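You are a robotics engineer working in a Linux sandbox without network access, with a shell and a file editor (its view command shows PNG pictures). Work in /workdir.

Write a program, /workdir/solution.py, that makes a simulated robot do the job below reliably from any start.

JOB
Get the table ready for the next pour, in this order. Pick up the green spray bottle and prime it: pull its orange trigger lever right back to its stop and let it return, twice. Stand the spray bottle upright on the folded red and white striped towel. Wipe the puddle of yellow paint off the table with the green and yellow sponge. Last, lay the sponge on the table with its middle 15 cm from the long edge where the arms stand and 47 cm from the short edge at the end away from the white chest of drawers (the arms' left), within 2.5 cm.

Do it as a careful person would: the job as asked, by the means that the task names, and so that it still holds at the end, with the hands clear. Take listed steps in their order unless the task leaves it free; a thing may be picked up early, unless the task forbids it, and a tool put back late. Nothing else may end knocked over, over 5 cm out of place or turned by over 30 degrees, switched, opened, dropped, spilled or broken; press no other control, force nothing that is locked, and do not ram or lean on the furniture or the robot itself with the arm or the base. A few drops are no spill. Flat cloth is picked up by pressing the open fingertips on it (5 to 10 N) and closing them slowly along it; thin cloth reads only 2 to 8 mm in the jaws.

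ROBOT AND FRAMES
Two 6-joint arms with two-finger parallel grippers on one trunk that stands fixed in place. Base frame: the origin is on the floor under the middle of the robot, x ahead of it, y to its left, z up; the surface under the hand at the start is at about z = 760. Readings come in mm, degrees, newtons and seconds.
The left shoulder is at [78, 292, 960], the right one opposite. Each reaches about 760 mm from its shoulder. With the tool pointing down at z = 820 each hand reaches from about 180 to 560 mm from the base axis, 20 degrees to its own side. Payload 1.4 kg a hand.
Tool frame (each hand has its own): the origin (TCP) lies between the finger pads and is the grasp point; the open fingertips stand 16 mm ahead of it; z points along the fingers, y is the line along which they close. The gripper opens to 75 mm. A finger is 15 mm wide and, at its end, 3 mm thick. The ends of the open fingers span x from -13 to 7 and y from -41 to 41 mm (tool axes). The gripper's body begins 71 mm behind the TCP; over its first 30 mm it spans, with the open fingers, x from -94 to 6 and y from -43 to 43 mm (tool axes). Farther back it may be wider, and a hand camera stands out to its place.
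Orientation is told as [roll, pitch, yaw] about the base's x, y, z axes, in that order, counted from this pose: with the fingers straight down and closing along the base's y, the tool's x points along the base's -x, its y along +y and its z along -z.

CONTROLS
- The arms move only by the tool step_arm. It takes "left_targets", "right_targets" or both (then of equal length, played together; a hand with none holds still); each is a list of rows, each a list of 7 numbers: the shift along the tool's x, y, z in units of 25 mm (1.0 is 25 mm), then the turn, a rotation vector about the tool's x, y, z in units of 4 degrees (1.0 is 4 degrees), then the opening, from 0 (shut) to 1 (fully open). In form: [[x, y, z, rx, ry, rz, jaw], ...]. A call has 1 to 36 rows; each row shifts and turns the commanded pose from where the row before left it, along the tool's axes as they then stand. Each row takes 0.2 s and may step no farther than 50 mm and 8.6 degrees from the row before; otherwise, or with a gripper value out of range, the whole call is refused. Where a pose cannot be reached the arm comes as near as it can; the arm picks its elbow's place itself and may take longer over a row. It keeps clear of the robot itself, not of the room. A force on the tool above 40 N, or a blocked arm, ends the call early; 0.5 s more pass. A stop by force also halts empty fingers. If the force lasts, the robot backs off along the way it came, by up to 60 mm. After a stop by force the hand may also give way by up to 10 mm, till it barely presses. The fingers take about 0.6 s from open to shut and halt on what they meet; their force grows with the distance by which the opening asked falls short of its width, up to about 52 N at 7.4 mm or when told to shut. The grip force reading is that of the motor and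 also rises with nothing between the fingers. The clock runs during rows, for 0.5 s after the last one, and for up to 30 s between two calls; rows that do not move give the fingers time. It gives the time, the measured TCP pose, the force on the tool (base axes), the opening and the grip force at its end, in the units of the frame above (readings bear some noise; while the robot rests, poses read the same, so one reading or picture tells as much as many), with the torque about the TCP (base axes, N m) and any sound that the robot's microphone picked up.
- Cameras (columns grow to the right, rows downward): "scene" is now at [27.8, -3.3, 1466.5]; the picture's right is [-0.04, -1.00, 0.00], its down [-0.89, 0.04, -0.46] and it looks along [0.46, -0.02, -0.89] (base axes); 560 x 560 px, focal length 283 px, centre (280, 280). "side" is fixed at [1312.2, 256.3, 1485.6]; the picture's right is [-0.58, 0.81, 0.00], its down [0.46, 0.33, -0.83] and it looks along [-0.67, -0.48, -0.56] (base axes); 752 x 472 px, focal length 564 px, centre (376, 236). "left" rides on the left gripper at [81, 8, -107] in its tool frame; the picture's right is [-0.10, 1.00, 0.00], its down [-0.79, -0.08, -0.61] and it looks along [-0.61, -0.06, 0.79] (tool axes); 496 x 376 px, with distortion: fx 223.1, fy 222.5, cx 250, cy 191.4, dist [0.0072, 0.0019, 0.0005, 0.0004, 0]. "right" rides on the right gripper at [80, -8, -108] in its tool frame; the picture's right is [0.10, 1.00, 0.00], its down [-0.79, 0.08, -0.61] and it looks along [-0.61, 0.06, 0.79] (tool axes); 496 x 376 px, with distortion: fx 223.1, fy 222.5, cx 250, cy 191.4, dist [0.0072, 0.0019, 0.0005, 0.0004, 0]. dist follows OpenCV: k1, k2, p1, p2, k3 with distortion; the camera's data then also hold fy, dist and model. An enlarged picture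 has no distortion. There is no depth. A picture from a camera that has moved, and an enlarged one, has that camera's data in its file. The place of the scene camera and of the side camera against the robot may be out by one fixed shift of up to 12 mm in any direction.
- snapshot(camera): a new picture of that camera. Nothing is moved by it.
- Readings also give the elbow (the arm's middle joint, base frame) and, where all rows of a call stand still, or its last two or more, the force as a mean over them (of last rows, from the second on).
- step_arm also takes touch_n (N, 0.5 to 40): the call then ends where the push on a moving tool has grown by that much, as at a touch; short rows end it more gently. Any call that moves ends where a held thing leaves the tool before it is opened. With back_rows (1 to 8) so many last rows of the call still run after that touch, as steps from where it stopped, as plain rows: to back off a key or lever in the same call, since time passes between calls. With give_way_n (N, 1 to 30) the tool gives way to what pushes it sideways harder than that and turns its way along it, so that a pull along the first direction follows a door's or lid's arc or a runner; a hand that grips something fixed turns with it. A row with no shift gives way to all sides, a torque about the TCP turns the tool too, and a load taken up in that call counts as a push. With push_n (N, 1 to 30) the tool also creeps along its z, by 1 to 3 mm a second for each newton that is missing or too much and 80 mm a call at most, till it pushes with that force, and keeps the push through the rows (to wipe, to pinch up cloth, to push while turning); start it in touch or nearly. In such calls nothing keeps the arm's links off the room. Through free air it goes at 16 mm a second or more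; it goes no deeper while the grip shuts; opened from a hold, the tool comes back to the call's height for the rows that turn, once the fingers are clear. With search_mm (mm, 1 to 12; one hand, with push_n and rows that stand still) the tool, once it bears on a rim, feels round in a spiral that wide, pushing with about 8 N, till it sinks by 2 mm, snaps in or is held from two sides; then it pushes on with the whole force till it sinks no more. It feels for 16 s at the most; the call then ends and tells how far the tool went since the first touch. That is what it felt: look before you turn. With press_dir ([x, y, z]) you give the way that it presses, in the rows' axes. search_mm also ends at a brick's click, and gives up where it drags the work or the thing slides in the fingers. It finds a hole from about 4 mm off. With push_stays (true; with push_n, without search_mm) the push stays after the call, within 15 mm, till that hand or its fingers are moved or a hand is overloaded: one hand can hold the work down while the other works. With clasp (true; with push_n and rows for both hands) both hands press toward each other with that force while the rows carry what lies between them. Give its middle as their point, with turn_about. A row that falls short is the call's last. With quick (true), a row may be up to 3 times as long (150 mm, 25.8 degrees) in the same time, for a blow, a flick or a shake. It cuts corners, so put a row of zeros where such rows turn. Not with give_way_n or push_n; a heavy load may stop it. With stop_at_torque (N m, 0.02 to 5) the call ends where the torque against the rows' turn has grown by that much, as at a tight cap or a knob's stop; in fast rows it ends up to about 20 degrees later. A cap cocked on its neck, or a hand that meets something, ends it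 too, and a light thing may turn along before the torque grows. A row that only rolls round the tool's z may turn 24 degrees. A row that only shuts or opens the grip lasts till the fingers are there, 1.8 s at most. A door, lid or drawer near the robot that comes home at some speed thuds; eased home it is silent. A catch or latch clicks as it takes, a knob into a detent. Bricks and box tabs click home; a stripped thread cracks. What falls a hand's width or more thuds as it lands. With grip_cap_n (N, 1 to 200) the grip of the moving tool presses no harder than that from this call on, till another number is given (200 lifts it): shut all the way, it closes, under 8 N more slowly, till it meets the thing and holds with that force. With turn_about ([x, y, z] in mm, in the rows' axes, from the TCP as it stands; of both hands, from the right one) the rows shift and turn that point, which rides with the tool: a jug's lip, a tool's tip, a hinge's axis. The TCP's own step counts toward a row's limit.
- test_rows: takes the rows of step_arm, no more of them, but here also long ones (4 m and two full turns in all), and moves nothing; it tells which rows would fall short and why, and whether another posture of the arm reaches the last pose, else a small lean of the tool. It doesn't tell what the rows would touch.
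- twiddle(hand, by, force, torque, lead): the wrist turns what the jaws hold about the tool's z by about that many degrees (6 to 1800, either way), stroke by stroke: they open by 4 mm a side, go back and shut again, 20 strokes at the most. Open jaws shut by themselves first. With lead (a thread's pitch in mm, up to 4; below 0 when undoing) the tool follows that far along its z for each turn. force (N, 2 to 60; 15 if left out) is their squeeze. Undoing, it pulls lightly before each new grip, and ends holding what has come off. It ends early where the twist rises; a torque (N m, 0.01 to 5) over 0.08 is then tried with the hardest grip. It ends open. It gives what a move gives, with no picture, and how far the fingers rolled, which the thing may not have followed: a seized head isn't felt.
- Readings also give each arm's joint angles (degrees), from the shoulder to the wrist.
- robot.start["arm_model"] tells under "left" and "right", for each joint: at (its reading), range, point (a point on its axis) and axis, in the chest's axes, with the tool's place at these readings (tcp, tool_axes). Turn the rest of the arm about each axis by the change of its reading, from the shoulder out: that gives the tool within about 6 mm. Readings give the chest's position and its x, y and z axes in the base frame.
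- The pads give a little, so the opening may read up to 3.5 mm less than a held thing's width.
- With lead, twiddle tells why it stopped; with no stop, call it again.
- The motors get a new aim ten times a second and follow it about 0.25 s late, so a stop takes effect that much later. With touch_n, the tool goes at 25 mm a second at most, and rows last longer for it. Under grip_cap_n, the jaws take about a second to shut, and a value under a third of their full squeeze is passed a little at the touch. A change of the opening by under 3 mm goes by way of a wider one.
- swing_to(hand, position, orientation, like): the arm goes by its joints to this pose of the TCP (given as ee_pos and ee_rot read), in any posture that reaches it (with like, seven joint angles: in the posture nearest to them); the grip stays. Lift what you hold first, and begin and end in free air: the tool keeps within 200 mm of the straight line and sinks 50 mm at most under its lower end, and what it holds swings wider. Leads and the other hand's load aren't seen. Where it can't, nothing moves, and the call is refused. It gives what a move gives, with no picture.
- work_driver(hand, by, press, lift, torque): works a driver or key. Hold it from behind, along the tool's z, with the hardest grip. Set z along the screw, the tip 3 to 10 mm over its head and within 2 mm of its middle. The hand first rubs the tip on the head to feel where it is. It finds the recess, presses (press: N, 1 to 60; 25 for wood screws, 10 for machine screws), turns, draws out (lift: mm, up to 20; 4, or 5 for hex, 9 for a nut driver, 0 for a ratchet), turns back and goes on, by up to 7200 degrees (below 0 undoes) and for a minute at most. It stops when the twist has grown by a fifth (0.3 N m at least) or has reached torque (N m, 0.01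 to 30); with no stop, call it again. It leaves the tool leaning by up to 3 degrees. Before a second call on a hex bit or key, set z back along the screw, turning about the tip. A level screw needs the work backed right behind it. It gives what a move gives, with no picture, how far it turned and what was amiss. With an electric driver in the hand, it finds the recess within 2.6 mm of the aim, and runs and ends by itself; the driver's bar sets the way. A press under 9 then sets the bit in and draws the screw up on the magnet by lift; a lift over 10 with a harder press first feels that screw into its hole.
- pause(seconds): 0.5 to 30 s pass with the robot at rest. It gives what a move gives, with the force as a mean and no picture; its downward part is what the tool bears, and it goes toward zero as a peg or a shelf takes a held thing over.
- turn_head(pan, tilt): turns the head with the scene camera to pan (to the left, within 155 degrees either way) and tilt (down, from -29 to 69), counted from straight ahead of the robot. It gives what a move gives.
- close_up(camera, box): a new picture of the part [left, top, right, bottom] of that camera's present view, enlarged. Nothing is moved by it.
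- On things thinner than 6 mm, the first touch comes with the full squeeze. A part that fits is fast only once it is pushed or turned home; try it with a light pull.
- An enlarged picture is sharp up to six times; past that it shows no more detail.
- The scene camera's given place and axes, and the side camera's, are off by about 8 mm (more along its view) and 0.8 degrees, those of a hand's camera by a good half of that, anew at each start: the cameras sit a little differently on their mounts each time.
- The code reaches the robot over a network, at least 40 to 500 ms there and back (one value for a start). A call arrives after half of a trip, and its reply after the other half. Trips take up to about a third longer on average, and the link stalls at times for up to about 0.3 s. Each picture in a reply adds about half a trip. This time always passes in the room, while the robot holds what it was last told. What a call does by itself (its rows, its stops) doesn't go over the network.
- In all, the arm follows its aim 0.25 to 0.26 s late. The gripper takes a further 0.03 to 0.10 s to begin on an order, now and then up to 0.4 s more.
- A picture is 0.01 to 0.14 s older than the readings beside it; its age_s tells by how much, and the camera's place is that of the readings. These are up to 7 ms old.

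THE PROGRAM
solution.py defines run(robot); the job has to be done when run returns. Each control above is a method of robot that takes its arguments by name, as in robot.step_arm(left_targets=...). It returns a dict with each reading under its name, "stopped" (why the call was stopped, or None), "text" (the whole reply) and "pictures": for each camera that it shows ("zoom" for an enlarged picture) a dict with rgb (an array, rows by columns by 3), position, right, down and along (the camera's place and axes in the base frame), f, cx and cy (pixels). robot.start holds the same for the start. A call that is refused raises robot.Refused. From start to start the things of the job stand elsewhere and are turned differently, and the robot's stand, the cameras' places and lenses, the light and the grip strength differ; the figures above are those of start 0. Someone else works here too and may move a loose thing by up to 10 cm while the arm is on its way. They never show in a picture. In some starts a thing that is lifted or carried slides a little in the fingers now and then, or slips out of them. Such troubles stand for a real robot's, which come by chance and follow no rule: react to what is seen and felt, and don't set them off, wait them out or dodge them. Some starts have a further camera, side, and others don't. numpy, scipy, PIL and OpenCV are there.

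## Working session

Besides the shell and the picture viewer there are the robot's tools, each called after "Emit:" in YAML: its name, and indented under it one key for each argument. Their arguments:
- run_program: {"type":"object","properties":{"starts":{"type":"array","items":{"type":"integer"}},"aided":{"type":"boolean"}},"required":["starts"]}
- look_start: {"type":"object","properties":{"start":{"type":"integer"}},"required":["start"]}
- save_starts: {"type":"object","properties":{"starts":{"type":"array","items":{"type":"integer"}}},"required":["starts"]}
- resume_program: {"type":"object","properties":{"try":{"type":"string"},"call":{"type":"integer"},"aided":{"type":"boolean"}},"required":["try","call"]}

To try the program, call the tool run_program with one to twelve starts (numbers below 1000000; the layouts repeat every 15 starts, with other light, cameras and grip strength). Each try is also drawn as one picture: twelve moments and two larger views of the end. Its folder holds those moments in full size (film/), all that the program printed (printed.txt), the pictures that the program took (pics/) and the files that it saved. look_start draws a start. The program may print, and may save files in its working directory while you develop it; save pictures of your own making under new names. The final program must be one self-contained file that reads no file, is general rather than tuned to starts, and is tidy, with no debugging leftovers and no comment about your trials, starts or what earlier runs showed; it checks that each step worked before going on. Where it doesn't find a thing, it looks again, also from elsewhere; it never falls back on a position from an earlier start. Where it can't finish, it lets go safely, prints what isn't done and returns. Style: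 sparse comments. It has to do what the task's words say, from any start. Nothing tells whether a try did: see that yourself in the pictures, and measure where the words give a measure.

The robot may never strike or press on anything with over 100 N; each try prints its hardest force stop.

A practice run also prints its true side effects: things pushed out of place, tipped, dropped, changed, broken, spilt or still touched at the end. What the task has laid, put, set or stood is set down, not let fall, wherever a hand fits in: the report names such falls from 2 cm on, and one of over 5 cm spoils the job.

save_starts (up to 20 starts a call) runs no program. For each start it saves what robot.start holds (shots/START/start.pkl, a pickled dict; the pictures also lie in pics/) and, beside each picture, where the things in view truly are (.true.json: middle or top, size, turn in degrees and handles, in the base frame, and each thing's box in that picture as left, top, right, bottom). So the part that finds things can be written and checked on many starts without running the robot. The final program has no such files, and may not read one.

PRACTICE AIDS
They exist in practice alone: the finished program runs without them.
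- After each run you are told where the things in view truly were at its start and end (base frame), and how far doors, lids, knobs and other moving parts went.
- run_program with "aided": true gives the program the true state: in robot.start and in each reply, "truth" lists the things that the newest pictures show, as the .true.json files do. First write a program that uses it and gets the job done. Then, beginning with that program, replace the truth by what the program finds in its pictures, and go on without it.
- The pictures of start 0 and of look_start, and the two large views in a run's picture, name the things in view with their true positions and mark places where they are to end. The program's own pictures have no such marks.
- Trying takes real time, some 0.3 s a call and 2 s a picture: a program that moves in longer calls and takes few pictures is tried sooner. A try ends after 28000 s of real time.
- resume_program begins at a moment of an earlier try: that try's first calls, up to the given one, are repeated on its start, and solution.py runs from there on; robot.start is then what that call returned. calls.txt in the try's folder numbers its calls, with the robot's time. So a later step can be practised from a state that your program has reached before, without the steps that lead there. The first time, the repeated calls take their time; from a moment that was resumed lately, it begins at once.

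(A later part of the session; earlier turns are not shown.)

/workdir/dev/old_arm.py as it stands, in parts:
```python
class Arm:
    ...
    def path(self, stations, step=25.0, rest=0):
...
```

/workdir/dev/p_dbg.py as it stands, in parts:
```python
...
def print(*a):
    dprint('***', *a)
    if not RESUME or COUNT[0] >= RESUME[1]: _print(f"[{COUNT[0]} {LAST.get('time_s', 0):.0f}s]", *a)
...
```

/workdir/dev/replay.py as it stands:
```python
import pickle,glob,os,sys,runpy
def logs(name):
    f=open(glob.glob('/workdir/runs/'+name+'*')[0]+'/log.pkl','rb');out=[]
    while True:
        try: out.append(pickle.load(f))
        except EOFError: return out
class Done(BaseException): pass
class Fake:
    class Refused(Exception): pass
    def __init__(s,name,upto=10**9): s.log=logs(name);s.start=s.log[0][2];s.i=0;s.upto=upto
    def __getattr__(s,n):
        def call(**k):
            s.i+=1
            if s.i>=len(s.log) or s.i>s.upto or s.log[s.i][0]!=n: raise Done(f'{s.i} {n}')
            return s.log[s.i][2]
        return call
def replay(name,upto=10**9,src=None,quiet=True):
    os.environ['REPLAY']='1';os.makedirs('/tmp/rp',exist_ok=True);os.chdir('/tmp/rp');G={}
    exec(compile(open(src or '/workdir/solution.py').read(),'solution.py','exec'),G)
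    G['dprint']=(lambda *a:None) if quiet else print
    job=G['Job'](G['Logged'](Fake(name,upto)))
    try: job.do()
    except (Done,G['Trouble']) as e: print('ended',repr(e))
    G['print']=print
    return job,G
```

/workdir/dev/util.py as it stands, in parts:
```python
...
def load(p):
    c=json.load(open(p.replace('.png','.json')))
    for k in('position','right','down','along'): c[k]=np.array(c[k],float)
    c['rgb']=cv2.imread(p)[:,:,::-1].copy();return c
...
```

Emit:
run_program:
  starts: [2,3,4,5,7,8,10,11,12,13,14]
  aided: true

```text
start 2: the program ran to its end; ended at 337 s after 184 calls; force stops 0; side effects: none; picture: runs/012_start2/film.png
truly, at the start (base frame, mm): small spray bottle middle [393.0, 74.0, 872.0], turned 11.0 degrees; small spray bottle trigger middle [363.0, 69.0, 940.0], turned to -0.0 degrees (shut 0.0, open 20.0); folded tea towel middle [423.0, -187.0, 768.0], turned -178.0 degrees; sponge middle [442.0, 209.0, 776.0]; table front edge top [355.0, -300.0, 760.0], turned -90.0 degrees; stand cup middle [687.0, 123.0, 786.0], turned -80.0 degrees
truly, at the end (base frame, mm): small spray bottle middle [408.0, -189.0, 889.0], turned 70.0 degrees; small spray bottle trigger middle [397.0, -218.0, 957.0], turned to -0.0 degrees (shut 0.0, open 20.0); folded tea towel middle [423.0, -187.0, 768.0], turned -178.0 degrees; sponge middle [385.0, 149.0, 776.0]; table front edge top [355.0, -300.0, 760.0], turned -90.0 degrees
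truly, parts that move: small spray bottle trigger turns from 0 (shut) to 20 (open) degrees: -0 at the start, -0 to 20 on the way, -0 at the end; teal paint bottle nozzle turns from 0 (shut) to 180 (open) degrees: 0 at the start, 0 to 0 on the way, 0 at the end; gold paint bottle nozzle turns from 0 (shut) to 180 (open) degrees: -0 at the start, -0 to -0 on the way, -0 at the end; cream paint bottle nozzle turns from 0 (shut) to 180 (open) degrees: 0 at the start, 0 to 0 on the way, 0 at the end; dryer switch slides from 0 (shut) to 16 (open) mm: -0 at the start, -0 to -0 on the way, -0 at the end
[33 52s] prime: the right arm was stopped: stopped in row 3 (right hand): the held thing left the tool; the commanded pose is now the measured one
[59 95s] prime: the right arm was stopped: stopped in row 1 (right hand): the held thing left the tool; the commanded pose is now the measured one
[184 336s] Done.

start 3: the program ran to its end; ended at 228 s after 108 calls; force stops 0; side effects: sprayer tipped; tea towel was pushed out of place; sprayer was dropped, not set down; sponge was laid on the spill, not wiped over it; small spray bottle was let fall 9 cm into its place; picture: runs/012_start3/film.png
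truly, at the start (base frame, mm): small spray bottle middle [453.0, -8.0, 872.0], turned 12.0 degrees; small spray bottle trigger middle [423.0, -14.0, 940.0], turned to -0.0 degrees (shut 0.0, open 20.0); folded tea towel middle [588.0, -220.0, 768.0], turned 10.0 degrees; sponge middle [339.0, 55.0, 776.0]; table front edge top [605.0, -244.0, 760.0], turned -45.0 degrees; stand cup middle [540.0, 291.0, 786.0], turned -35.0 degrees; dryer switch middle [254.0, 507.0, 788.0], slid to -0.0 (shut 0.0, open 16.0)
truly, at the end (base frame, mm): small spray bottle middle [636.0, -211.0, 784.0], turned 66.0 degrees; small spray bottle trigger middle [685.0, -267.0, 783.0], turned to -0.0 degrees (shut 0.0, open 20.0); folded tea towel middle [595.0, -306.0, 768.0], turned 3.0 degrees; sponge middle [339.0, 55.0, 776.0]; table front edge top [605.0, -244.0, 760.0], turned -45.0 degrees; stand cup middle [540.0, 291.0, 786.0], turned -35.0 degrees; hair dryer middle [286.0, 482.0, 789.0], turned -58.0 degrees
truly, parts that move: small spray bottle trigger turns from 0 (shut) to 20 (open) degrees: -0 at the start, -0 to 20 on the way, -0 at the end; dryer switch slides from 0 (shut) to 16 (open) mm: -0 at the start, -0 to -0 on the way, -0 at the end; teal paint bottle nozzle turns from 0 (shut) to 180 (open) degrees: 0 at the start, 0 to 0 on the way, 0 at the end; gold paint bottle nozzle turns from 0 (shut) to 180 (open) degrees: -0 at the start, -0 to -0 on the way, -0 at the end
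[73 141s] stand_on_towel: the right arm was stopped: stopped in row 16 (right hand): the held thing left the tool; the commanded pose is now the measured one
[84 152s] stand_on_towel: the bottle lies on its side
[90 152s] stand_on_towel: the bottle lies on its side
[96 152s] stand_on_towel: the bottle lies on its side
[102 152s] stand_on_towel: the bottle lies on its side
[108 152s] stand_on_towel: the bottle lies on its side
[108 152s] Not done: standing the bottle on the towel, wiping up the paint, laying the sponge in its place

start 4: the program ran to its end; ended at 349 s after 181 calls; force stops 0; side effects: none; picture: runs/012_start4/film.png
truly, at the start (base frame, mm): small spray bottle middle [488.0, 33.0, 872.0], turned -76.0 degrees; small spray bottle trigger middle [480.0, 63.0, 940.0], turned to -0.0 degrees (shut 0.0, open 20.0); folded tea towel middle [472.0, -266.0, 768.0], turned -83.0 degrees; sponge middle [478.0, 191.0, 776.0]; table front edge top [405.0, -250.0, 760.0], turned -90.0 degrees
truly, at the end (base frame, mm): small spray bottle middle [472.0, -262.0, 889.0], turned -160.0 degrees; small spray bottle trigger middle [500.0, -251.0, 957.0], turned to -0.0 degrees (shut 0.0, open 20.0); folded tea towel middle [472.0, -266.0, 768.0], turned -83.0 degrees; sponge middle [434.0, 196.0, 776.0]; table front edge top [405.0, -250.0, 760.0], turned -90.0 degrees
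truly, parts that move: small spray bottle trigger turns from 0 (shut) to 20 (open) degrees: -0 at the start, -0 to 20 on the way, -0 at the end; teal paint bottle nozzle turns from 0 (shut) to 180 (open) degrees: 0 at the start, 0 to 0 on the way, 0 at the end; dark blue paint bottle nozzle turns from 0 (shut) to 180 (open) degrees: 0 at the start, 0 to 0 on the way, 0 at the end; dryer switch slides from 0 (shut) to 16 (open) mm: -0 at the start, -0 to -0 on the way, -0 at the end
[33 52s] prime: the left arm was stopped: stopped in row 2 (left hand): the held thing left the tool; the commanded pose is now the measured one
[181 347s] Done.

start 5: the program ran to its end; ended at 236 s after 132 calls; force stops 0; side effects: none; picture: runs/012_start5/film.png
truly, at the start (base frame, mm): small spray bottle middle [431.0, 46.0, 872.0], turned 52.0 degrees; small spray bottle trigger middle [412.0, 22.0, 940.0], turned to -0.0 degrees (shut 0.0, open 20.0); folded tea towel middle [433.0, -177.0, 768.0], turned -138.0 degrees; sponge middle [473.0, 173.0, 776.0]; table front edge top [405.0, -300.0, 760.0], turned -90.0 degrees
truly, at the end (base frame, mm): small spray bottle middle [421.0, -183.0, 889.0], turned 70.0 degrees; small spray bottle trigger middle [411.0, -212.0, 957.0], turned to -0.0 degrees (shut 0.0, open 20.0); folded tea towel middle [433.0, -177.0, 768.0], turned -138.0 degrees; sponge middle [433.0, 145.0, 776.0]; table front edge top [405.0, -300.0, 760.0], turned -90.0 degrees
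truly, parts that move: small spray bottle trigger turns from 0 (shut) to 20 (open) degrees: -0 at the start, -0 to 20 on the way, -0 at the end; teal paint bottle nozzle turns from 0 (shut) to 180 (open) degrees: 0 at the start, 0 to 0 on the way, 0 at the end; gold paint bottle nozzle turns from 0 (shut) to 180 (open) degrees: -0 at the start, -0 to -0 on the way, -0 at the end; dryer switch slides from 0 (shut) to 16 (open) mm: -0 at the start, -0 to -0 on the way, -0 at the end
[132 234s] Done.

start 7: the program ran to its end; ended at 238 s after 121 calls; force stops 0; side effects: none; picture: runs/012_start7/film.png
truly, at the start (base frame, mm): small spray bottle middle [501.0, -7.0, 872.0], turned 172.0 degrees; small spray bottle trigger middle [532.0, -11.0, 940.0], turned to -0.0 degrees (shut 0.0, open 20.0); folded tea towel middle [447.0, -306.0, 768.0], turned 140.0 degrees; sponge middle [431.0, 225.0, 776.0]; table front edge top [405.0, -300.0, 760.0], turned -90.0 degrees
truly, at the end (base frame, mm): small spray bottle middle [450.0, -300.0, 889.0], turned -160.0 degrees; small spray bottle trigger middle [479.0, -290.0, 957.0], turned to -0.0 degrees (shut 0.0, open 20.0); folded tea towel middle [447.0, -306.0, 768.0], turned 140.0 degrees; sponge middle [435.0, 152.0, 776.0]; table front edge top [405.0, -300.0, 760.0], turned -90.0 degrees
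truly, parts that move: small spray bottle trigger turns from 0 (shut) to 20 (open) degrees: -0 at the start, -0 to 20 on the way, -0 at the end; teal paint bottle nozzle turns from 0 (shut) to 180 (open) degrees: 0 at the start, 0 to 0 on the way, 0 at the end; gold paint bottle nozzle turns from 0 (shut) to 180 (open) degrees: -0 at the start, -0 to -0 on the way, -0 at the end; cream paint bottle nozzle turns from 0 (shut) to 180 (open) degrees: 0 at the start, 0 to 0 on the way, 0 at the end; dryer switch slides from 0 (shut) to 16 (open) mm: -0 at the start, -0 to -0 on the way, -0 at the end
[121 236s] Done.

start 8: the program ran to its end; ended at 271 s after 154 calls; force stops 0; side effects: none; picture: runs/012_start8/film.png
truly, at the start (base frame, mm): small spray bottle middle [353.0, -64.0, 872.0], turned 156.0 degrees; small spray bottle trigger middle [381.0, -76.0, 940.0], turned to -0.0 degrees (shut 0.0, open 20.0); folded tea towel middle [405.0, -271.0, 768.0], turned -140.0 degrees; sponge middle [367.0, 146.0, 776.0]; table front edge top [355.0, -300.0, 760.0], turned -90.0 degrees; teal paint bottle middle [724.0, -208.0, 870.0], turned -91.0 degrees; gold paint bottle middle [723.0, -253.0, 870.0], turned -91.0 degrees
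truly, at the end (base frame, mm): small spray bottle middle [405.0, -267.0, 889.0], turned -180.0 degrees; small spray bottle trigger middle [436.0, -267.0, 957.0], turned to -0.0 degrees (shut 0.0, open 20.0); folded tea towel middle [405.0, -271.0, 768.0], turned -140.0 degrees; sponge middle [381.0, 144.0, 776.0]; table front edge top [355.0, -300.0, 760.0], turned -90.0 degrees; green paint bottle middle [723.0, -341.0, 870.0], turned -91.0 degrees; dark blue paint bottle middle [725.0, -391.0, 870.0], turned -92.0 degrees
truly, parts that move: small spray bottle trigger turns from 0 (shut) to 20 (open) degrees: -0 at the start, -0 to 20 on the way, -0 at the end; gold paint bottle nozzle turns from 0 (shut) to 180 (open) degrees: -0 at the start, -0 to -0 on the way, -0 at the end; cream paint bottle nozzle turns from 0 (shut) to 180 (open) degrees: 0 at the start, 0 to 0 on the way, 0 at the end; teal paint bottle nozzle turns from 0 (shut) to 180 (open) degrees: 0 at the start, 0 to 0 on the way, 0 at the end
[154 270s] Done.

start 10: the program ran to its end; ended at 289 s after 160 calls; force stops 0; side effects: none; picture: runs/012_start10/film.png
truly, at the start (base frame, mm): small spray bottle middle [422.0, -1.0, 872.0], turned -24.0 degrees; small spray bottle trigger middle [394.0, 12.0, 940.0], turned to -0.0 degrees (shut 0.0, open 20.0); folded tea towel middle [374.0, -219.0, 768.0], turned -66.0 degrees; sponge middle [347.0, 119.0, 776.0]; table front edge top [355.0, -300.0, 760.0], turned -90.0 degrees
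truly, at the end (base frame, mm): small spray bottle middle [358.0, -222.0, 889.0], turned 61.0 degrees; small spray bottle trigger middle [343.0, -249.0, 957.0], turned to -0.0 degrees (shut 0.0, open 20.0); folded tea towel middle [374.0, -219.0, 768.0], turned -66.0 degrees; sponge middle [380.0, 144.0, 776.0]; table front edge top [355.0, -300.0, 760.0], turned -90.0 degrees; green paint bottle middle [723.0, -341.0, 870.0], turned -91.0 degrees; dark blue paint bottle middle [725.0, -391.0, 870.0], turned -92.0 degrees; cream paint bottle middle [724.0, -297.0, 870.0], turned -91.0 degrees; gold paint bottle middle [723.0, -253.0, 870.0], turned -91.0 degrees
truly, parts that move: small spray bottle trigger turns from 0 (shut) to 20 (open) degrees: -0 at the start, -0 to 20 on the way, -0 at the end; teal paint bottle nozzle turns from 0 (shut) to 180 (open) degrees: 0 at the start, 0 to 0 on the way, 0 at the end; gold paint bottle nozzle turns from 0 (shut) to 180 (open) degrees: -0 at the start, -0 to -0 on the way, -0 at the end; cream paint bottle nozzle turns from 0 (shut) to 180 (open) degrees: 0 at the start, 0 to 0 on the way, 0 at the end
[160 288s] Done.

start 11: the program ran to its end; ended at 251 s after 127 calls; force stops 0; side effects: none; picture: runs/012_start11/film.png
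truly, at the start (base frame, mm): small spray bottle middle [325.0, 81.0, 872.0], turned -106.0 degrees; small spray bottle trigger middle [334.0, 111.0, 940.0], turned to -0.0 degrees (shut 0.0, open 20.0); folded tea towel middle [408.0, -101.0, 768.0], turned 129.0 degrees; sponge middle [361.0, 231.0, 776.0]; table front edge top [305.0, -250.0, 760.0], turned -90.0 degrees; stand cup middle [638.0, 173.0, 786.0], turned -80.0 degrees; teal paint bottle middle [674.0, -158.0, 870.0], turned -91.0 degrees; gold paint bottle middle [673.0, -202.0, 870.0], turned -91.0 degrees
truly, at the end (base frame, mm): small spray bottle middle [411.0, -100.0, 889.0], turned -149.0 degrees; small spray bottle trigger middle [437.0, -84.0, 957.0], turned to -0.0 degrees (shut 0.0, open 20.0); folded tea towel middle [408.0, -101.0, 768.0], turned 129.0 degrees; sponge middle [334.0, 196.0, 776.0]; table front edge top [305.0, -250.0, 760.0], turned -90.0 degrees; dark blue paint bottle middle [675.0, -341.0, 870.0], turned -92.0 degrees; green paint bottle middle [673.0, -291.0, 870.0], turned -91.0 degrees; cream paint bottle middle [674.0, -247.0, 870.0], turned -91.0 degrees; gold paint bottle middle [673.0, -202.0, 870.0], turned -91.0 degrees
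truly, parts that move: small spray bottle trigger turns from 0 (shut) to 20 (open) degrees: -0 at the start, -0 to 20 on the way, -0 at the end; teal paint bottle nozzle turns from 0 (shut) to 180 (open) degrees: 0 at the start, 0 to 0 on the way, 0 at the end; dryer switch slides from 0 (shut) to 16 (open) mm: -0 at the start, -0 to -0 on the way, -0 at the end
[127 249s] Done.

start 12: the program ran to its end; ended at 272 s after 136 calls; force stops 0; side effects: none; picture: runs/012_start12/film.png
truly, at the start (base frame, mm): small spray bottle middle [462.0, 0.0, 872.0], turned 0.0 degrees; small spray bottle trigger middle [431.0, 0.0, 940.0], turned to -0.0 degrees (shut 0.0, open 20.0); folded tea towel middle [326.0, -163.0, 768.0], turned -117.0 degrees; sponge middle [390.0, 91.0, 776.0]; table front edge top [355.0, -300.0, 760.0], turned -90.0 degrees; teal paint bottle middle [724.0, -208.0, 870.0], turned -91.0 degrees; gold paint bottle middle [723.0, -253.0, 870.0], turned -91.0 degrees
truly, at the end (base frame, mm): small spray bottle middle [315.0, -169.0, 889.0], turned 70.0 degrees; small spray bottle trigger middle [304.0, -197.0, 957.0], turned to -0.0 degrees (shut 0.0, open 20.0); folded tea towel middle [326.0, -163.0, 768.0], turned -117.0 degrees; sponge middle [383.0, 143.0, 776.0]; table front edge top [355.0, -300.0, 760.0], turned -90.0 degrees
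truly, parts that move: small spray bottle trigger turns from 0 (shut) to 20 (open) degrees: -0 at the start, -0 to 20 on the way, -0 at the end; teal paint bottle nozzle turns from 0 (shut) to 180 (open) degrees: 0 at the start, 0 to 0 on the way, 0 at the end; gold paint bottle nozzle turns from 0 (shut) to 180 (open) degrees: -0 at the start, -0 to -0 on the way, -0 at the end; cream paint bottle nozzle turns from 0 (shut) to 180 (open) degrees: 0 at the start, 0 to 0 on the way, 0 at the end
[136 270s] Done.

start 13: the program ran to its end; ended at 284 s after 149 calls; force stops 0; side effects: none; picture: runs/012_start13/film.png
truly, at the start (base frame, mm): small spray bottle middle [346.0, 49.0, 872.0], turned 67.0 degrees; small spray bottle trigger middle [334.0, 21.0, 940.0], turned to -0.0 degrees (shut 0.0, open 20.0); folded tea towel middle [429.0, -123.0, 768.0], turned -94.0 degrees; sponge middle [364.0, 288.0, 776.0]; table front edge top [355.0, -250.0, 760.0], turned -90.0 degrees; stand cup middle [688.0, 173.0, 786.0], turned -80.0 degrees
truly, at the end (base frame, mm): small spray bottle middle [412.0, -127.0, 889.0], turned 81.0 degrees; small spray bottle trigger middle [408.0, -158.0, 957.0], turned to -0.0 degrees (shut 0.0, open 20.0); folded tea towel middle [429.0, -123.0, 768.0], turned -94.0 degrees; sponge middle [383.0, 195.0, 776.0]; table front edge top [355.0, -250.0, 760.0], turned -90.0 degrees; dark blue paint bottle middle [725.0, -341.0, 870.0], turned -92.0 degrees
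truly, parts that move: small spray bottle trigger turns from 0 (shut) to 20 (open) degrees: -0 at the start, -0 to 20 on the way, -0 at the end; teal paint bottle nozzle turns from 0 (shut) to 180 (open) degrees: 0 at the start, 0 to 0 on the way, 0 at the end; gold paint bottle nozzle turns from 0 (shut) to 180 (open) degrees: -0 at the start, -0 to -0 on the way, -0 at the end; cream paint bottle nozzle turns from 0 (shut) to 180 (open) degrees: 0 at the start, 0 to 0 on the way, 0 at the end
[149 281s] Done.

start 14: the program ran to its end; ended at 264 s after 130 calls; force stops 0; side effects: none; picture: runs/012_start14/film.png
truly, at the start (base frame, mm): small spray bottle middle [402.0, -12.0, 872.0], turned 173.0 degrees; small spray bottle trigger middle [432.0, -16.0, 940.0], turned to -0.0 degrees (shut 0.0, open 20.0); folded tea towel middle [537.0, -197.0, 768.0], turned -3.0 degrees; sponge middle [327.0, 116.0, 776.0]; table front edge top [605.0, -244.0, 760.0], turned -45.0 degrees; stand cup middle [540.0, 291.0, 786.0], turned -35.0 degrees; hair dryer middle [286.0, 482.0, 789.0], turned -58.0 degrees
truly, at the end (base frame, mm): small spray bottle middle [536.0, -195.0, 889.0], turned -164.0 degrees; small spray bottle trigger middle [566.0, -186.0, 957.0], turned to -0.0 degrees (shut 0.0, open 20.0); folded tea towel middle [537.0, -197.0, 768.0], turned -3.0 degrees; sponge middle [309.0, 96.0, 776.0]; table front edge top [605.0, -244.0, 760.0], turned -45.0 degrees; stand cup middle [540.0, 291.0, 786.0], turned -35.0 degrees; hair dryer middle [286.0, 482.0, 789.0], turned -58.0 degrees
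truly, parts that move: small spray bottle trigger turns from 0 (shut) to 20 (open) degrees: -0 at the start, -0 to 20 on the way, -0 at the end; teal paint bottle nozzle turns from 0 (shut) to 180 (open) degrees: 0 at the start, 0 to 0 on the way, 0 at the end; gas valve turns from 0 (shut) to 120 (open) degrees: 0 at the start, 0 to 0 on the way, 0 at the end; gold paint bottle nozzle turns from 0 (shut) to 180 (open) degrees: -0 at the start, -0 to -0 on the way, -0 at the end
[130 262s] Done.
```

```bash
cd /workdir/runs; grep -v settle 012_start3/dbg.txt | cut -c1-200 | sed -n 28,80p; sed -n 66,80p 012_start3/calls.txt
```

```text
[38 81s]   miss 45 [3.5 0.3 1.2]
[41 84s]   steer left bottle [-1.1 -1.6  0.5] [ 0.  -0.4  0.2] 0.85
[41 84s]   miss 45 [0.7 1.4 0.3]
[44 89s]   steer left bottle [ 1.4  1.6 -0.8] [-0.2  0.   0.2] 0.73
[44 89s]   miss 0 [0.3 0.9 1.7]
[46 93s]   trigger 18 52.1 0.5
[46 93s]      trigger 20.0
[48 96s]   trigger 0 75.1 0.73
[48 96s]      trigger -0.0
[51 100s]   steer left bottle [1.2 2.2 0.6] [ 0.3 -0.1  0.1] 0.72
[51 100s]   miss 0 [0.2 2.8 1.1]
[57 108s]   steer left bottle [-0.2 -3.2  0.9] [ 0.1 -0.2 -0.4] 0.69
[57 108s]   miss 0 [3.5 4.3 0.4]
[61 112s]   steer left bottle [ 1.2 -1.9  0. ] [-0.  -0.1 -0.2] 0.69
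[61 112s]   miss 0 [1.7 2.4 0.3]
[63 117s]   trigger 18 51.9 0.53
[63 117s]      trigger 20.0
[65 120s]   trigger 0 75.0 0.74
[65 120s]      trigger -0.0
[66 124s]   travel left 4 18
[71 135s]   hold right 23.8 [  0.2  -1.1 211.4] [-0.  -0.6 -0.2] 0.99
[72 135s]   stripes 2329 2350 14
[73 141s] STOPPED 73 time_s: 140.6
left_ee_pos: [402.6, 360.0, 1187.7]
left_ee_rot: [0.1, -58.2, 10.2]
left_ft_force: [0.1, -0.6, 0.4]
left_wrist_torque: [0.01, 0.03, -0.05]
left_opening: 75.0
left_grasp_force: 0.1
left_joint angles: [-9.7, -14.4, 0.0, 85.6, 50.6, 90.5, 0.3]
left_elbow: [15.1, 292.8, 1216.1]
right_ee_pos: [539.4, -113.6, 1037.7]
right_ee_rot: [-5.1, -60.9, 78.4]
right_ft_force: [2.3, 0.2, 1.8]
right_w
[73 141s] *** stand_on_towel: the right arm was stopped: stopped in row 16 (right hand): the held thing left the tool; the commanded pose is now the measured one
[75 144s]   travel right 2 35
[80 152s] find bottle [332.6  60.3 760. ] 135 0 0.18
[80 152s]      truth-mine [ 309.8 -277.7  -88.4] tilt 92 [0.0]
[81 152s] find bottle [ 534.6 -154.7  789.7] -114 92 0.96
[81 152s]      truth-mine [ 2.9 -1.4 -1.6] tilt 92 [92.2]
[83 152s] find bottle [332.6  60.3 759.9] 135 0 0.18
[83 152s]      truth-mine [ 309.8 -277.7  -88.3] tilt 92 [0.0]
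[84 152s] find bottle [ 534.6 -154.7  789.7] -114 92 0.96
[84 152s]      truth-mine [ 2.9 -1.4 -1.6] tilt 92 [92.2]
[84 152s] *** stand_on_towel: the bottle lies on its side
[86 152s] find bottle [332.6  60.4 760. ] 135 0 0.18
[86 152s]      truth-mine [ 309.8 -277.7  -88.4] tilt 92 [0.0]
[87 152s] find bottle [ 534.6 -154.7  789.7] -114 92 0.96
[87 152s]      truth-mine [ 2.9 -1.4 -1.6] tilt 92 [92.2]
[89 152s] find bottle [332.6  60.4 760. ] 135 0 0.18
[89 152s]      truth-mine [ 309.8 -277.7  -88.4] tilt 92 [0.0]
[90 152s] find bottle [ 534.6 -154.7  789.7] -114 92 0.95
66 124.3 s step_arm
67 127.5 s step_arm
68 132.2 s step_arm
69 133.9 s step_arm
70 135.1 s swing_to
71 135.5 s snapshot
72 136.3 s snapshot
73 140.6 s step_arm
74 141.8 s swing_to
75 144.3 s step_arm
76 149.3 s step_arm
77 150.4 s swing_to
78 152.5 s step_arm
79 152.9 s snapshot
80 155.9 s close_up
```

View /workdir/runs/012_start3/film.png

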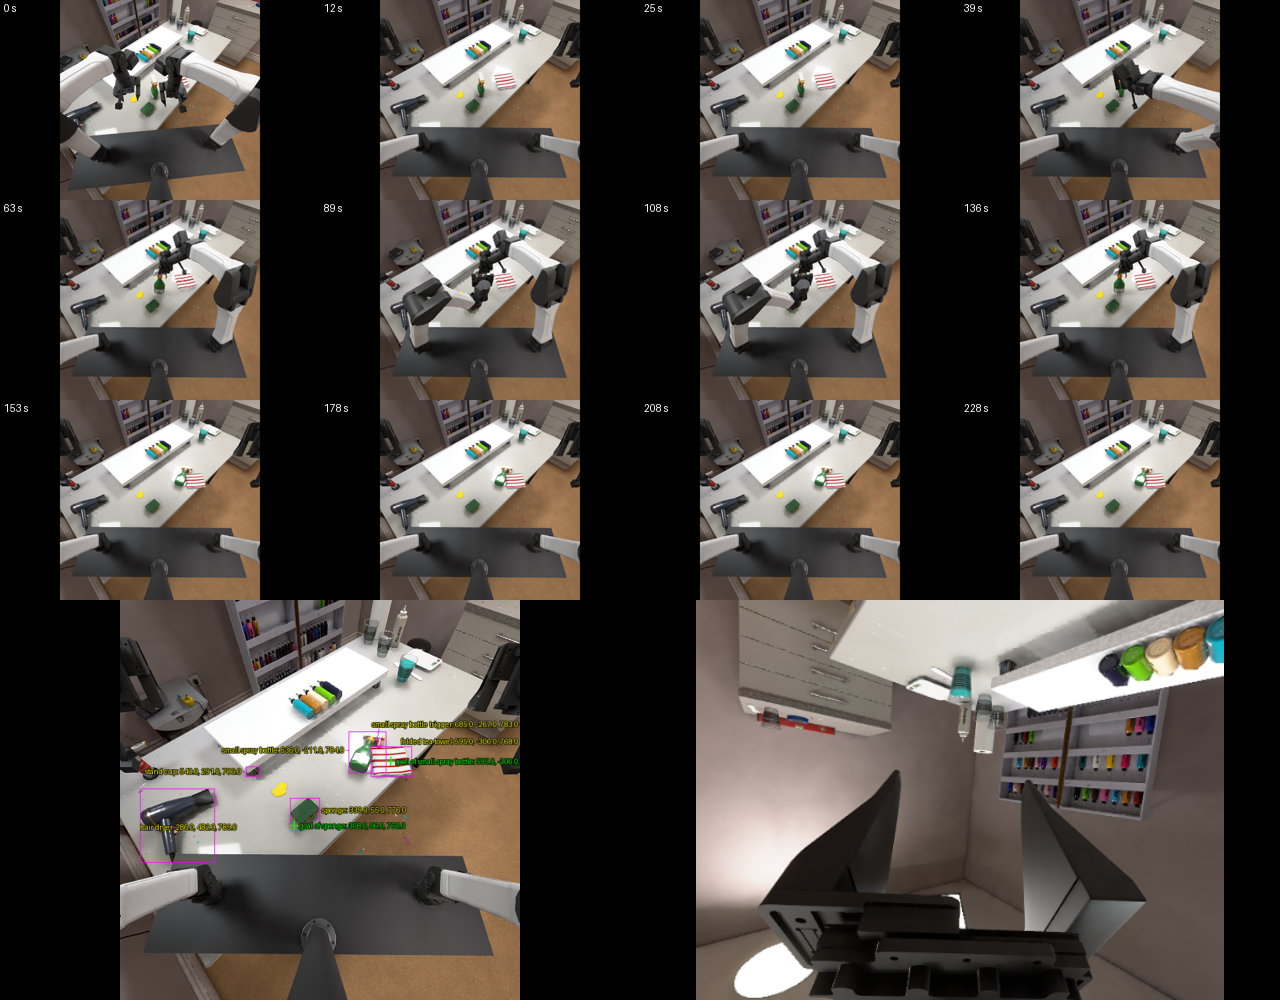

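```bash
cd /workdir/dev; cat > tr.py <<'E'
import sys,numpy as np
from replay import logs
L=logs(sys.argv[1]);a,b=map(int,sys.argv[2].split('-'))
for i in range(a,min(b+1,len(L))):
    n,k,r=L[i]
    t={x['name']:x for x in r.get('truth') or []}
    s=f"{i} {n} t={r.get('time_s')} "
    for h in('left','right'):
        if h+'_targets' in k or k.get('hand')==h: s+=f"{h} rows={len(k.get(h+'_targets',[]))} {r[h+'_ee_pos']} open {r[h+'_opening']} F {r[h+'_ft_force']} "
    for nm in('small spray bottle','folded tea towel','sponge'):
        if nm in t: s+=f"| {nm[-6:]} {t[nm].get('centre')} tilt {t[nm].get('tilt')} "
    if r.get('stopped'): s+=' STOP '+r['stopped'][:40]
    if 'sound' in r.get('text','').lower(): s+=' '+[l for l in r['text'].split('\n') if 'sound' in l.lower()][0]
    print(s, list(r.get('pictures',{})))
E
python3 tr.py 012_start3 70-80; echo; python3 tr.py 012_start2 28-36; python3 tr.py 012_start2 56-62;echo; python3 tr.py 012_start4 28-37; python3 - <<'E'
from replay import logs
print(logs('012_start3')[73][2]['text'])
E
```

```text
70 swing_to t=135.1 left rows=0 [402.8, 360.2, 1187.4] open 75.0 F [1.1, -1.5, -0.5] | bottle [473.0, -4.0, 906.0] tilt 3 |  towel [588.0, -220.0, 768.0] tilt 0 | sponge [339.0, 55.0, 776.0] tilt None  []
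71 snapshot t=None | bottle [473.0, -4.0, 906.0] tilt 3 |  towel [588.0, -220.0, 768.0] tilt 0 | sponge [339.0, 55.0, 776.0] tilt None  ['right']
72 snapshot t=None | bottle [473.0, -4.0, 906.0] tilt 3 |  towel [588.0, -220.0, 768.0] tilt 0 | sponge [339.0, 55.0, 776.0] tilt None  ['scene']
73 step_arm t=140.6 right rows=26 [539.4, -113.6, 1037.7] open 0.0 F [2.3, 0.2, 1.8] | bottle [636.0, -211.0, 784.0] tilt 92 |  towel [595.0, -306.0, 768.0] tilt 0 | sponge [339.0, 55.0, 776.0] tilt None  STOP stopped in row 16 (right hand): the held []
74 swing_to t=141.8 right rows=0 [539.6, -114.1, 1037.7] open 0.0 F [-1.0, 0.2, 0.1] | bottle [636.0, -211.0, 784.0] tilt 92 |  towel [595.0, -306.0, 768.0] tilt 0 | sponge [339.0, 55.0, 776.0] tilt None  []
75 step_arm t=144.3 right rows=8 [523.8, -170.6, 1068.9] open 0.0 F [-5.6, 1.9, -4.6] | bottle [636.0, -211.0, 784.0] tilt 92 |  towel [595.0, -306.0, 768.0] tilt 0 | sponge [339.0, 55.0, 776.0] tilt None  []
76 step_arm t=149.3 right rows=20 [403.3, -357.3, 1180.4] open 0.0 F [2.2, -0.3, 3.7] | bottle [636.0, -211.0, 784.0] tilt 92 |  towel [595.0, -306.0, 768.0] tilt 0 | sponge [339.0, 55.0, 776.0] tilt None  []
77 swing_to t=150.4 right rows=0 [402.0, -359.8, 1188.3] open 0.0 F [-0.5, 1.4, -1.9] | bottle [636.0, -211.0, 784.0] tilt 92 |  towel [595.0, -306.0, 768.0] tilt 0 | sponge [339.0, 55.0, 776.0] tilt None  []
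78 step_arm t=152.5 right rows=4 [402.3, -359.9, 1191.8] open 74.7 F [-0.8, 0.9, -2.0] | bottle [636.0, -211.0, 784.0] tilt 92 |  towel [595.0, -306.0, 768.0] tilt 0 | sponge [339.0, 55.0, 776.0] tilt None  []
79 snapshot t=None | bottle [636.0, -211.0, 784.0] tilt 92 |  towel [595.0, -306.0, 768.0] tilt 0 | sponge [339.0, 55.0, 776.0] tilt None  ['scene']
80 close_up t=None | bottle [636.0, -211.0, 784.0] tilt 92 |  towel [595.0, -306.0, 768.0] tilt 0 | sponge [339.0, 55.0, 776.0] tilt None  ['zoom']

28 snapshot t=None | bottle [393.0, 74.0, 872.0] tilt 0 |  towel [423.0, -187.0, 768.0] tilt 0 | sponge [442.0, 209.0, 776.0] tilt None  ['right']
29 step_arm t=45.8 right rows=8 [408.9, 69.6, 962.1] open 23.7 F [-2.7, -3.0, -0.1] | bottle [393.0, 75.0, 872.0] tilt 0 |  towel [423.0, -187.0, 768.0] tilt 0 | sponge [442.0, 209.0, 776.0] tilt None  []
30 snapshot t=None | bottle [393.0, 75.0, 872.0] tilt 0 |  towel [423.0, -187.0, 768.0] tilt 0 | sponge [442.0, 209.0, 776.0] tilt None  ['right']
31 step_arm t=48.5 right rows=8 [407.6, 66.3, 964.5] open 23.7 F [-1.6, -1.2, -8.5] | bottle [390.0, 70.0, 873.0] tilt 2 |  towel [423.0, -187.0, 768.0] tilt 0 | sponge [442.0, 209.0, 776.0] tilt None  []
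32 step_arm t=50.9 right rows=7 [410.3, 64.2, 1000.5] open 24.8 F [-1.1, 0.5, -4.9] | bottle [392.0, 61.0, 874.0] tilt 2 |  towel [423.0, -187.0, 768.0] tilt 0 | sponge [442.0, 209.0, 776.0] tilt None  []
33 step_arm t=52.0 right rows=36 [414.4, 70.3, 1018.9] open 0.0 F [1.3, 2.9, 1.3] | bottle [393.0, 57.0, 872.0] tilt 0 |  towel [423.0, -187.0, 768.0] tilt 0 | sponge [442.0, 209.0, 776.0] tilt None  STOP stopped in row 3 (right hand): the held  []
34 swing_to t=52.9 right rows=0 [414.5, 70.2, 1018.9] open 0.0 F [0.0, 1.0, 1.0] | bottle [392.0, 58.0, 872.0] tilt 0 |  towel [423.0, -187.0, 768.0] tilt 0 | sponge [442.0, 209.0, 776.0] tilt None  []
35 step_arm t=55.2 right rows=8 [356.3, 58.1, 1050.0] open 0.0 F [1.8, 1.8, 0.4] | bottle [392.0, 58.0, 872.0] tilt 0 |  towel [423.0, -187.0, 768.0] tilt 0 | sponge [442.0, 209.0, 776.0] tilt None  []
36 step_arm t=59.5 right rows=17 [403.4, -357.0, 1181.5] open 0.0 F [0.6, 2.4, -2.1] | bottle [392.0, 58.0, 872.0] tilt 0 |  towel [423.0, -187.0, 768.0] tilt 0 | sponge [442.0, 209.0, 776.0] tilt None  []
56 snapshot t=None | bottle [393.0, 58.0, 872.0] tilt 0 |  towel [423.0, -187.0, 768.0] tilt 0 | sponge [442.0, 209.0, 776.0] tilt None  ['right']
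57 step_arm t=91.3 right rows=8 [404.9, 50.7, 964.9] open 23.9 F [0.0, -0.4, -6.3] | bottle [391.0, 53.0, 876.0] tilt 2 |  towel [423.0, -187.0, 768.0] tilt 0 | sponge [442.0, 209.0, 776.0] tilt None  []
58 step_arm t=93.7 right rows=7 [418.0, 56.6, 1023.0] open 0.0 F [0.9, 2.4, -0.2] | bottle [396.0, 49.0, 872.0] tilt 0 |  towel [423.0, -187.0, 768.0] tilt 0 | sponge [442.0, 209.0, 776.0] tilt None  []
59 step_arm t=94.7 right rows=36 [417.2, 56.9, 1022.3] open 0.0 F [-0.2, -0.3, -0.7] | bottle [396.0, 49.0, 872.0] tilt 0 |  towel [423.0, -187.0, 768.0] tilt 0 | sponge [442.0, 209.0, 776.0] tilt None  STOP stopped in row 1 (right hand): the held  []
60 swing_to t=95.5 right rows=0 [417.0, 57.1, 1022.3] open 0.0 F [-0.3, -0.4, -0.6] | bottle [396.0, 49.0, 872.0] tilt 0 |  towel [423.0, -187.0, 768.0] tilt 0 | sponge [442.0, 209.0, 776.0] tilt None  []
61 step_arm t=98.2 right rows=9 [359.1, 43.6, 1056.9] open 0.0 F [3.0, 2.5, 1.3] | bottle [396.0, 49.0, 872.0] tilt 0 |  towel [423.0, -187.0, 768.0] tilt 0 | sponge [442.0, 209.0, 776.0] tilt None  []
62 step_arm t=102.5 right rows=17 [404.3, -355.8, 1181.7] open 0.0 F [-0.5, 1.7, -2.1] | bottle [396.0, 49.0, 872.0] tilt 0 |  towel [423.0, -187.0, 768.0] tilt 0 | sponge [442.0, 209.0, 776.0] tilt None  []

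28 snapshot t=None | bottle [488.0, 33.0, 872.0] tilt 0 |  towel [472.0, -266.0, 768.0] tilt 0 | sponge [478.0, 191.0, 776.0] tilt None  ['left']
29 step_arm t=46.0 left rows=8 [489.1, 27.6, 967.6] open 23.6 F [-5.0, 2.3, -0.8] | bottle [489.0, 33.0, 873.0] tilt 0 |  towel [472.0, -266.0, 768.0] tilt 0 | sponge [478.0, 191.0, 776.0] tilt None  []
30 snapshot t=None | bottle [489.0, 33.0, 873.0] tilt 0 |  towel [472.0, -266.0, 768.0] tilt 0 | sponge [478.0, 191.0, 776.0] tilt None  ['left']
31 step_arm t=48.9 left rows=8 [486.9, 28.5, 973.5] open 23.6 F [-0.3, 0.6, -7.2] | bottle [485.0, 35.0, 877.0] tilt 1 |  towel [472.0, -266.0, 768.0] tilt 0 | sponge [478.0, 191.0, 776.0] tilt None  []
32 step_arm t=50.4 left rows=4 [494.1, 21.8, 1011.4] open 2.4 F [-1.1, 0.1, -2.4] | bottle [487.0, 34.0, 873.0] tilt 1 |  towel [472.0, -266.0, 768.0] tilt 0 | sponge [478.0, 191.0, 776.0] tilt None  []
33 step_arm t=51.5 left rows=36 [496.1, 21.1, 1015.1] open 0.0 F [0.5, 1.0, 0.5] | bottle [486.0, 34.0, 872.0] tilt 0 |  towel [472.0, -266.0, 768.0] tilt 0 | sponge [478.0, 191.0, 776.0] tilt None  STOP stopped in row 2 (left hand): the held t []
34 swing_to t=52.4 left rows=0 [496.2, 21.4, 1015.1] open 0.0 F [-1.0, 0.3, 0.7] | bottle [486.0, 34.0, 872.0] tilt 0 |  towel [472.0, -266.0, 768.0] tilt 0 | sponge [478.0, 191.0, 776.0] tilt None  []
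35 step_arm t=54.8 left rows=8 [480.4, 79.9, 1047.8] open 0.0 F [-0.5, -0.7, -2.9] | bottle [486.0, 34.0, 872.0] tilt 0 |  towel [472.0, -266.0, 768.0] tilt 0 | sponge [478.0, 191.0, 776.0] tilt None  []
36 step_arm t=59.3 left rows=18 [404.8, 355.3, 1179.3] open 0.0 F [-0.7, 0.2, -1.6] | bottle [486.0, 34.0, 872.0] tilt 0 |  towel [472.0, -266.0, 768.0] tilt 0 | sponge [478.0, 191.0, 776.0] tilt None  []
37 swing_to t=60.2 left rows=0 [403.5, 360.0, 1189.5] open 0.0 F [-0.2, -1.2, -3.9] | bottle [486.0, 34.0, 872.0] tilt 0 |  towel [472.0, -266.0, 768.0] tilt 0 | sponge [478.0, 191.0, 776.0] tilt None  []
time_s: 140.6
left_ee_pos: [402.6, 360.0, 1187.7]
left_ee_rot: [0.1, -58.2, 10.2]
left_ft_force: [0.1, -0.6, 0.4]
left_wrist_torque: [0.01, 0.03, -0.05]
left_opening: 75.0
left_grasp_force: 0.1
left_joint angles: [-9.7, -14.4, 0.0, 85.6, 50.6, 90.5, 0.3]
left_elbow: [15.1, 292.8, 1216.1]
right_ee_pos: [539.4, -113.6, 1037.7]
right_ee_rot: [-5.1, -60.9, 78.4]
right_ft_force: [2.3, 0.2, 1.8]
right_wrist_torque: [0.01, 0.0, -0.02]
right_opening: 0.0
right_grasp_force: 39.0
right_joint angles: [8.9, 29.0, 0.0, 69.4, 42.9, 38.4, -47.2]
right_elbow: [207.4, -275.4, 1190.1]
right joints allow a turn about the tool's z of: [170.0, -70.0]
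chest position: [-0.1, 0.0, 960.0]
chest axes: [[1.0, 0.0, 0.0], [0.0, 1.0, 0.0], [0.0, 0.0, 1.0]]
head pan, tilt: [0.0, 62.0]
stopped in row 16 (right hand): the held thing left the tool; the commanded pose is now the measured one
```

```bash
cd /workdir/dev; cat > jumps.py <<'E'
import sys,glob,os,numpy as np
from replay import logs
for d in sorted(sum((glob.glob('/workdir/runs/'+a+'_*') for a in sys.argv[1:]),[])):
    nm=os.path.basename(d)
    import pickle
    f=open(d+'/log.pkl','rb');L=[]
    while True:
        try: L.append(pickle.load(f))
        except EOFError: break
    last={};out=[]
    for i,(n,k,r) in enumerate(L):
        if 'left_opening' in r: held=min(r['left_opening'],r['right_opening'])<70
        for x in r.get('truth') or []:
            if x['name'] in('small spray bottle','folded tea towel','sponge'):
                c=np.array(x['centre'])
                if x['name'] in last and np.linalg.norm(c-last[x['name']])>8 and (not held or 'towel' in x['name']): out.append((i,x['name'][-6:],(c-last[x['name']]).tolist()))
                last[x['name']]=c
    print(nm,out, 'grip',max(r.get('right_grasp_force',0) for _,_,r in L))
E
python3 jumps.py 011 012; grep -h "hold right\|hold left 2" ../runs/012_*/dbg.txt | cut -c1-90 | head -70
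```

```text
011_start0 [] grip 52.6
011_start1 [] grip 59.4
011_start6 [] grip 53.4
011_start9 [] grip 52.8
012_start10 [] grip 57.9
012_start11 [] grip 59.8
012_start12 [] grip 51.6
012_start13 [] grip 59.6
012_start14 [] grip 58.3
012_start2 [] grip 59.5
012_start3 [(73, ' towel', [7.0, -86.0, 0.0])] grip 58.6
012_start4 [] grip 59.5
012_start5 [] grip 55.7
012_start7 [] grip 60.5
012_start8 [] grip 60.8
[25 38s]   hold left 23.6 [  2.    0.5 204.9] [-0.2 -0.1  0.1] 0.86
[49 78s]   hold right 23.8 [  4.9   0.1 203.2] [-0.  -0.2 -0.1] 0.9
[55 96s]   hold right 23.8 [  5.2   1.7 203.9] [-0.2  0.7 -0.1] 0.89
[87 143s]   hold right 23.8 [  7.2   4.8 202.8] [-0.9 -0.5  0.9] 0.85
[90 149s]   hold right 23.8 [  5.1   1.4 203.5] [ 0.8  0.5 -1.3] 0.88
[30 50s]   hold right 23.8 [  7.3  -1.5 204.4] [-0.2 -2.8  0. ] 0.79
[35 62s]   hold right 23.8 [  7.7  -1.3 204.7] [-0.2 -0.4 -0.2] 0.91
[57 102s]   hold right 23.8 [  7.6  -0.3 206.9] [-0.3 -0.1 -0.2] 0.89
[62 110s]   hold right 23.8 [  8.7  -1.3 204.3] [ 0.1 -0.8 -0.1] 0.93
[26 45s]   hold right 24.0 [ -2.5   0.1 206.7] [-0.1 -0.5 -0.2] 0.9
[32 62s]   hold right 24.0 [ -1.7   0.1 207. ] [0.  0.1 0.2] 0.91
[65 118s]   hold right 24.0 [  0.7   2.8 205.8] [-0.8 -0.9  0.7] 0.9
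[69 125s]   hold right 24.0 [ -3.5   0.7 206.8] [ 0.8  0.1 -0.5] 0.9
[26 46s]   hold right 23.7 [  1.2   0.2 204.5] [-0.1 -0.2  0.1] 0.88
[31 57s]   hold right 23.7 [  1.4   0.1 204.3] [-0.1 -0.   0. ] 0.85
[79 127s]   hold right 23.7 [  3.9  -0.3 201. ] [-0.4 -0.5 -0.2] 0.84
[83 134s]   hold right 23.7 [  1.3   0.2 204.5] [0.2 0.5 0.4] 0.92
[33 55s]   hold right 24.0 [  3.9   0.  204.6] [-0.  -0.5  0. ] 0.9
[37 63s]   hold right 24.0 [  4.1   0.4 204.4] [-0.2 -0.5 -0.1] 0.86
[61 110s]   hold right 24.0 [  4.    1.2 203.7] [-0.3 -0.4 -0. ] 0.87
[65 118s]   hold right 24.0 [  4.   -0.1 204.1] [ 0.  -0.1 -0.2] 0.92
[30 46s]   hold right 23.7 [ -1.3   0.2 206.1] [-0.3 -0.6 -0.3] 0.95
[56 89s]   hold right 23.9 [  0.7   0.2 203.8] [-0.5 -0.5 -0.7] 0.94
[81 131s]   hold right 23.6 [  2.    0.1 204. ] [-0.3 -0.5 -0.4] 0.92
[88 147s]   hold right 23.6 [  2.3   0.9 204.5] [-0.1  0.6 -0.3] 0.83
[116 195s]   hold right 23.6 [  2.5  -1.  204.5] [ 0.3  0.1 -0.5] 0.83
[120 202s]   hold right 23.6 [  2.3   0.4 204. ] [-0.3 -0.3  0.9] 0.93
[25 49s]   hold right 23.8 [  0.6   0.1 205.5] [ 0.2 -0.6 -0. ] 0.92
[31 66s]   hold right 23.8 [ -0.8   0.7 212.1] [-0.2 -0.1  0. ] 0.98
[71 135s]   hold right 23.8 [  0.2  -1.1 211.4] [-0.  -0.6 -0.2] 0.99
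[30 46s]   hold left 23.6 [  5.4   0.  204.7] [ 0.1 -0.3 -0.3] 0.92
[51 85s]   hold left 24.0 [  2.9   0.3 204.3] [ 0.1 -0.2 -0.2] 0.92
[80 138s]   hold right 23.6 [  7.5  -0.  203.7] [-0.2 -1.5 -0.1] 0.68
[87 155s]   hold right 23.6 [  8.4  -0.  203.4] [ 0.1 -1.3 -0.3] 0.84
[108 196s]   hold right 23.6 [ 11.5  -0.5 207.4] [ 0.2 -1.1 -0.1] 0.86
[112 204s]   hold right 23.6 [ 11.2  -0.1 210.2] [-0.1 -2.7 -0.3] 0.88
[30 44s]   hold right 23.7 [  3.9  -0.1 203.6] [-0.   0.   0.2] 0.84
[35 55s]   hold right 23.7 [  3.3   1.  203.2] [-0.1  0.1 -0.4] 0.96
[62 99s]   hold right 23.7 [  7.1  -1.5 201.9] [-0.2  0.2 -0.4] 0.94
[66 106s]   hold right 23.7 [  4.8   0.4 203.8] [0.  0.7 0.7] 0.89
[25 42s]   hold right 23.7 [  6.9   0.5 204.8] [-0.2 -1.  -0.1] 0.84
[30 52s]   hold right 23.7 [  7.2   0.  205.3] [-0.1 -0.2 -0. ] 0.88
[53 94s]   hold right 23.7 [  8.   -0.5 203.1] [-0.2  0.4 -0.2] 0.88
[56 101s]   hold right 23.7 [  7.5   0.2 205.1] [-0.3  0.2  0.1] 0.82
[30 43s]   hold left 24.1 [  5.6  -0.7 202.7] [ 0.1 -0.4 -0.1] 0.81
[58 88s]   hold right 23.8 [  5.9  -0.2 200.1] [-0.4 -1.2 -0.1] 0.75
[63 95s]   hold right 23.8 [  6.1  -0.5 199.9] [-0.1  0.  -0.2] 0.81
[85 132s]   hold right 23.8 [  7.   -0.4 200.6] [-0.1 -0.2 -0.1] 0.84
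[88 137s]   hold right 23.7 [  6.3  -0.4 199.9] [-0.2 -0.1 -0.1] 0.86
```

```bash
cd /workdir/dev; python3 - <<'E'
from replay import logs
L=logs('012_start2')
for i in (29,31,32,33,57,58): print(i,L[i][2]['right_opening'],L[i][2]['right_grasp_force'])
print([t for t in L[0][2]['truth'] if 'towel' in t['name']] or [t for t in L[12][2]['truth'] if 'towel' in t['name']])
print(L[32][2].keys())
E
grep -h "towel\b" ../runs/012_*/dbg.txt | grep -v '\*\*\*' | cut -c1-80; grep -h stripes ../runs/012_*/dbg.txt | awk '{print $4,$5,$6}' | tr '\n' ';'; grep -h "prime at\|turn to" ../runs/012_*/dbg.txt | cut -c1-80
```

```text
29 23.7 58.4
31 23.7 58.5
32 24.8 0.2
33 0.0 42.1
57 23.9 58.6
58 0.0 44.9
[{'name': 'folded tea towel', 'centre': [423.0, -187.0, 768.0], 'size': [158.0, 164.0, 17.0], 'yaw': -178.0, 'tilt': 0, 'foot_top_z': [759.0, 777.0]}]
dict_keys(['stopped', 'text', 'time_s', 'left_ee_pos', 'left_ee_rot', 'left_ft_force', 'left_wrist_torque', 'left_opening', 'left_grasp_force', 'left_joint angles', 'left_elbow', 'right_ee_pos', 'right_ee_rot', 'right_ft_force', 'right_wrist_torque', 'right_opening', 'right_grasp_force', 'right_joint angles', 'right_elbow', "right joints allow a turn about the tool's z of", 'chest position', 'chest axes', 'head pan, tilt', 'truth', 'pictures'])
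[10 14s] towel [ 369.4 -216.9  777. ] 0.9527089436848958
[10 16s] towel [403.  -99.4 777. ] 0.9611301676432291
[10 17s] towel [ 319.7 -159.4  777. ] 0.9540177408854167
[10 17s] towel [ 420.9 -121.4  777. ] 0.9600011189778646
[10 17s] towel [ 531.6 -193.4  777. ] 0.9530353800455729
[10 15s] towel [ 417.2 -183.4  777. ] 0.986281026204427
[10 19s] towel [ 581.4 -215.5  777. ] 0.9766119384765625
[10 16s] towel [ 464.2 -263.2  777. ] 0.9595086669921875
[10 16s] towel [ 426.3 -173.5  777. ] 0.960257059733073
[10 16s] towel [ 443.3 -300.9  777. ] 0.9833232625325521
[10 15s] towel [ 399.3 -264.5  777. ] 0.9531381225585938
2253 2247 0;2253 1510 0;2253 1340 0;2270 2368 0;2270 1547 0;2270 1478 0;2400 2322 0;2400 1588 2;2400 1458 0;2214 2180 0;2214 1477 4;2214 1360 0;1925 1096 0;1925 1419 3;1925 1261 0;2078 2045 0;2078 1428 0;2078 1315 0;2329 2350 14;2345 2296 0;2345 1490 0;2345 1514 0;2146 2041 0;2146 1350 0;2146 1360 0;2391 2375 0;2391 1610 0;2391 1607 0;2061 693 0;2061 1566 0;2061 1433 0;[17 14s] turn to [429.4  -3.9 759.7] 171.5556911759642 24.25
[50 81s] prime at [475.   0. 795.] -90.00000000000001 0 20.113112044493242
[31 53s] prime at [500.  75. 795.] 29.999999999999996 -60 13.793767616160721
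[27 48s] prime at [475.   0. 795.] -90.00000000000001 0 21.49004703186556
[27 49s] prime at [475.  25. 795.] -90.00000000000001 0 16.027703039945028
[34 58s] prime at [425. -50. 795.] 10.0 -80 20.057042689086778
[31 48s] prime at [475.  25. 795.] -90.00000000000001 0 17.916434601134824
[57 91s] prime at [475.   0. 795.] -90.00000000000001 0 18.32066721268412
[82 134s] prime at [475.   0. 795.] -90.00000000000001 0 18.50464738024088
[26 52s] prime at [475.   0. 795.] -90.00000000000001 0 21.24514301115009
[17 16s] turn to [488.6  24.4 760.2] 179.08763339575805 21.25
[43 62s] turn to [450.   0. 760.] 90.48104285634227 21.532634314995914
[81 141s] prime at [475.   0. 795.] 20.0 -70 21.20440664801859
[31 46s] prime at [475.  25. 795.] -90.00000000000001 0 19.45810553040598
[26 45s] prime at [492.5  -7.4 795. ] 20.0 -70 22.0
[17 15s] turn to [350. -75. 760.] -8.627622427607694 23.40163693785756
[59 90s] prime at [ 350. -100.  795.] 0.0 -90 20.442442969402457
```

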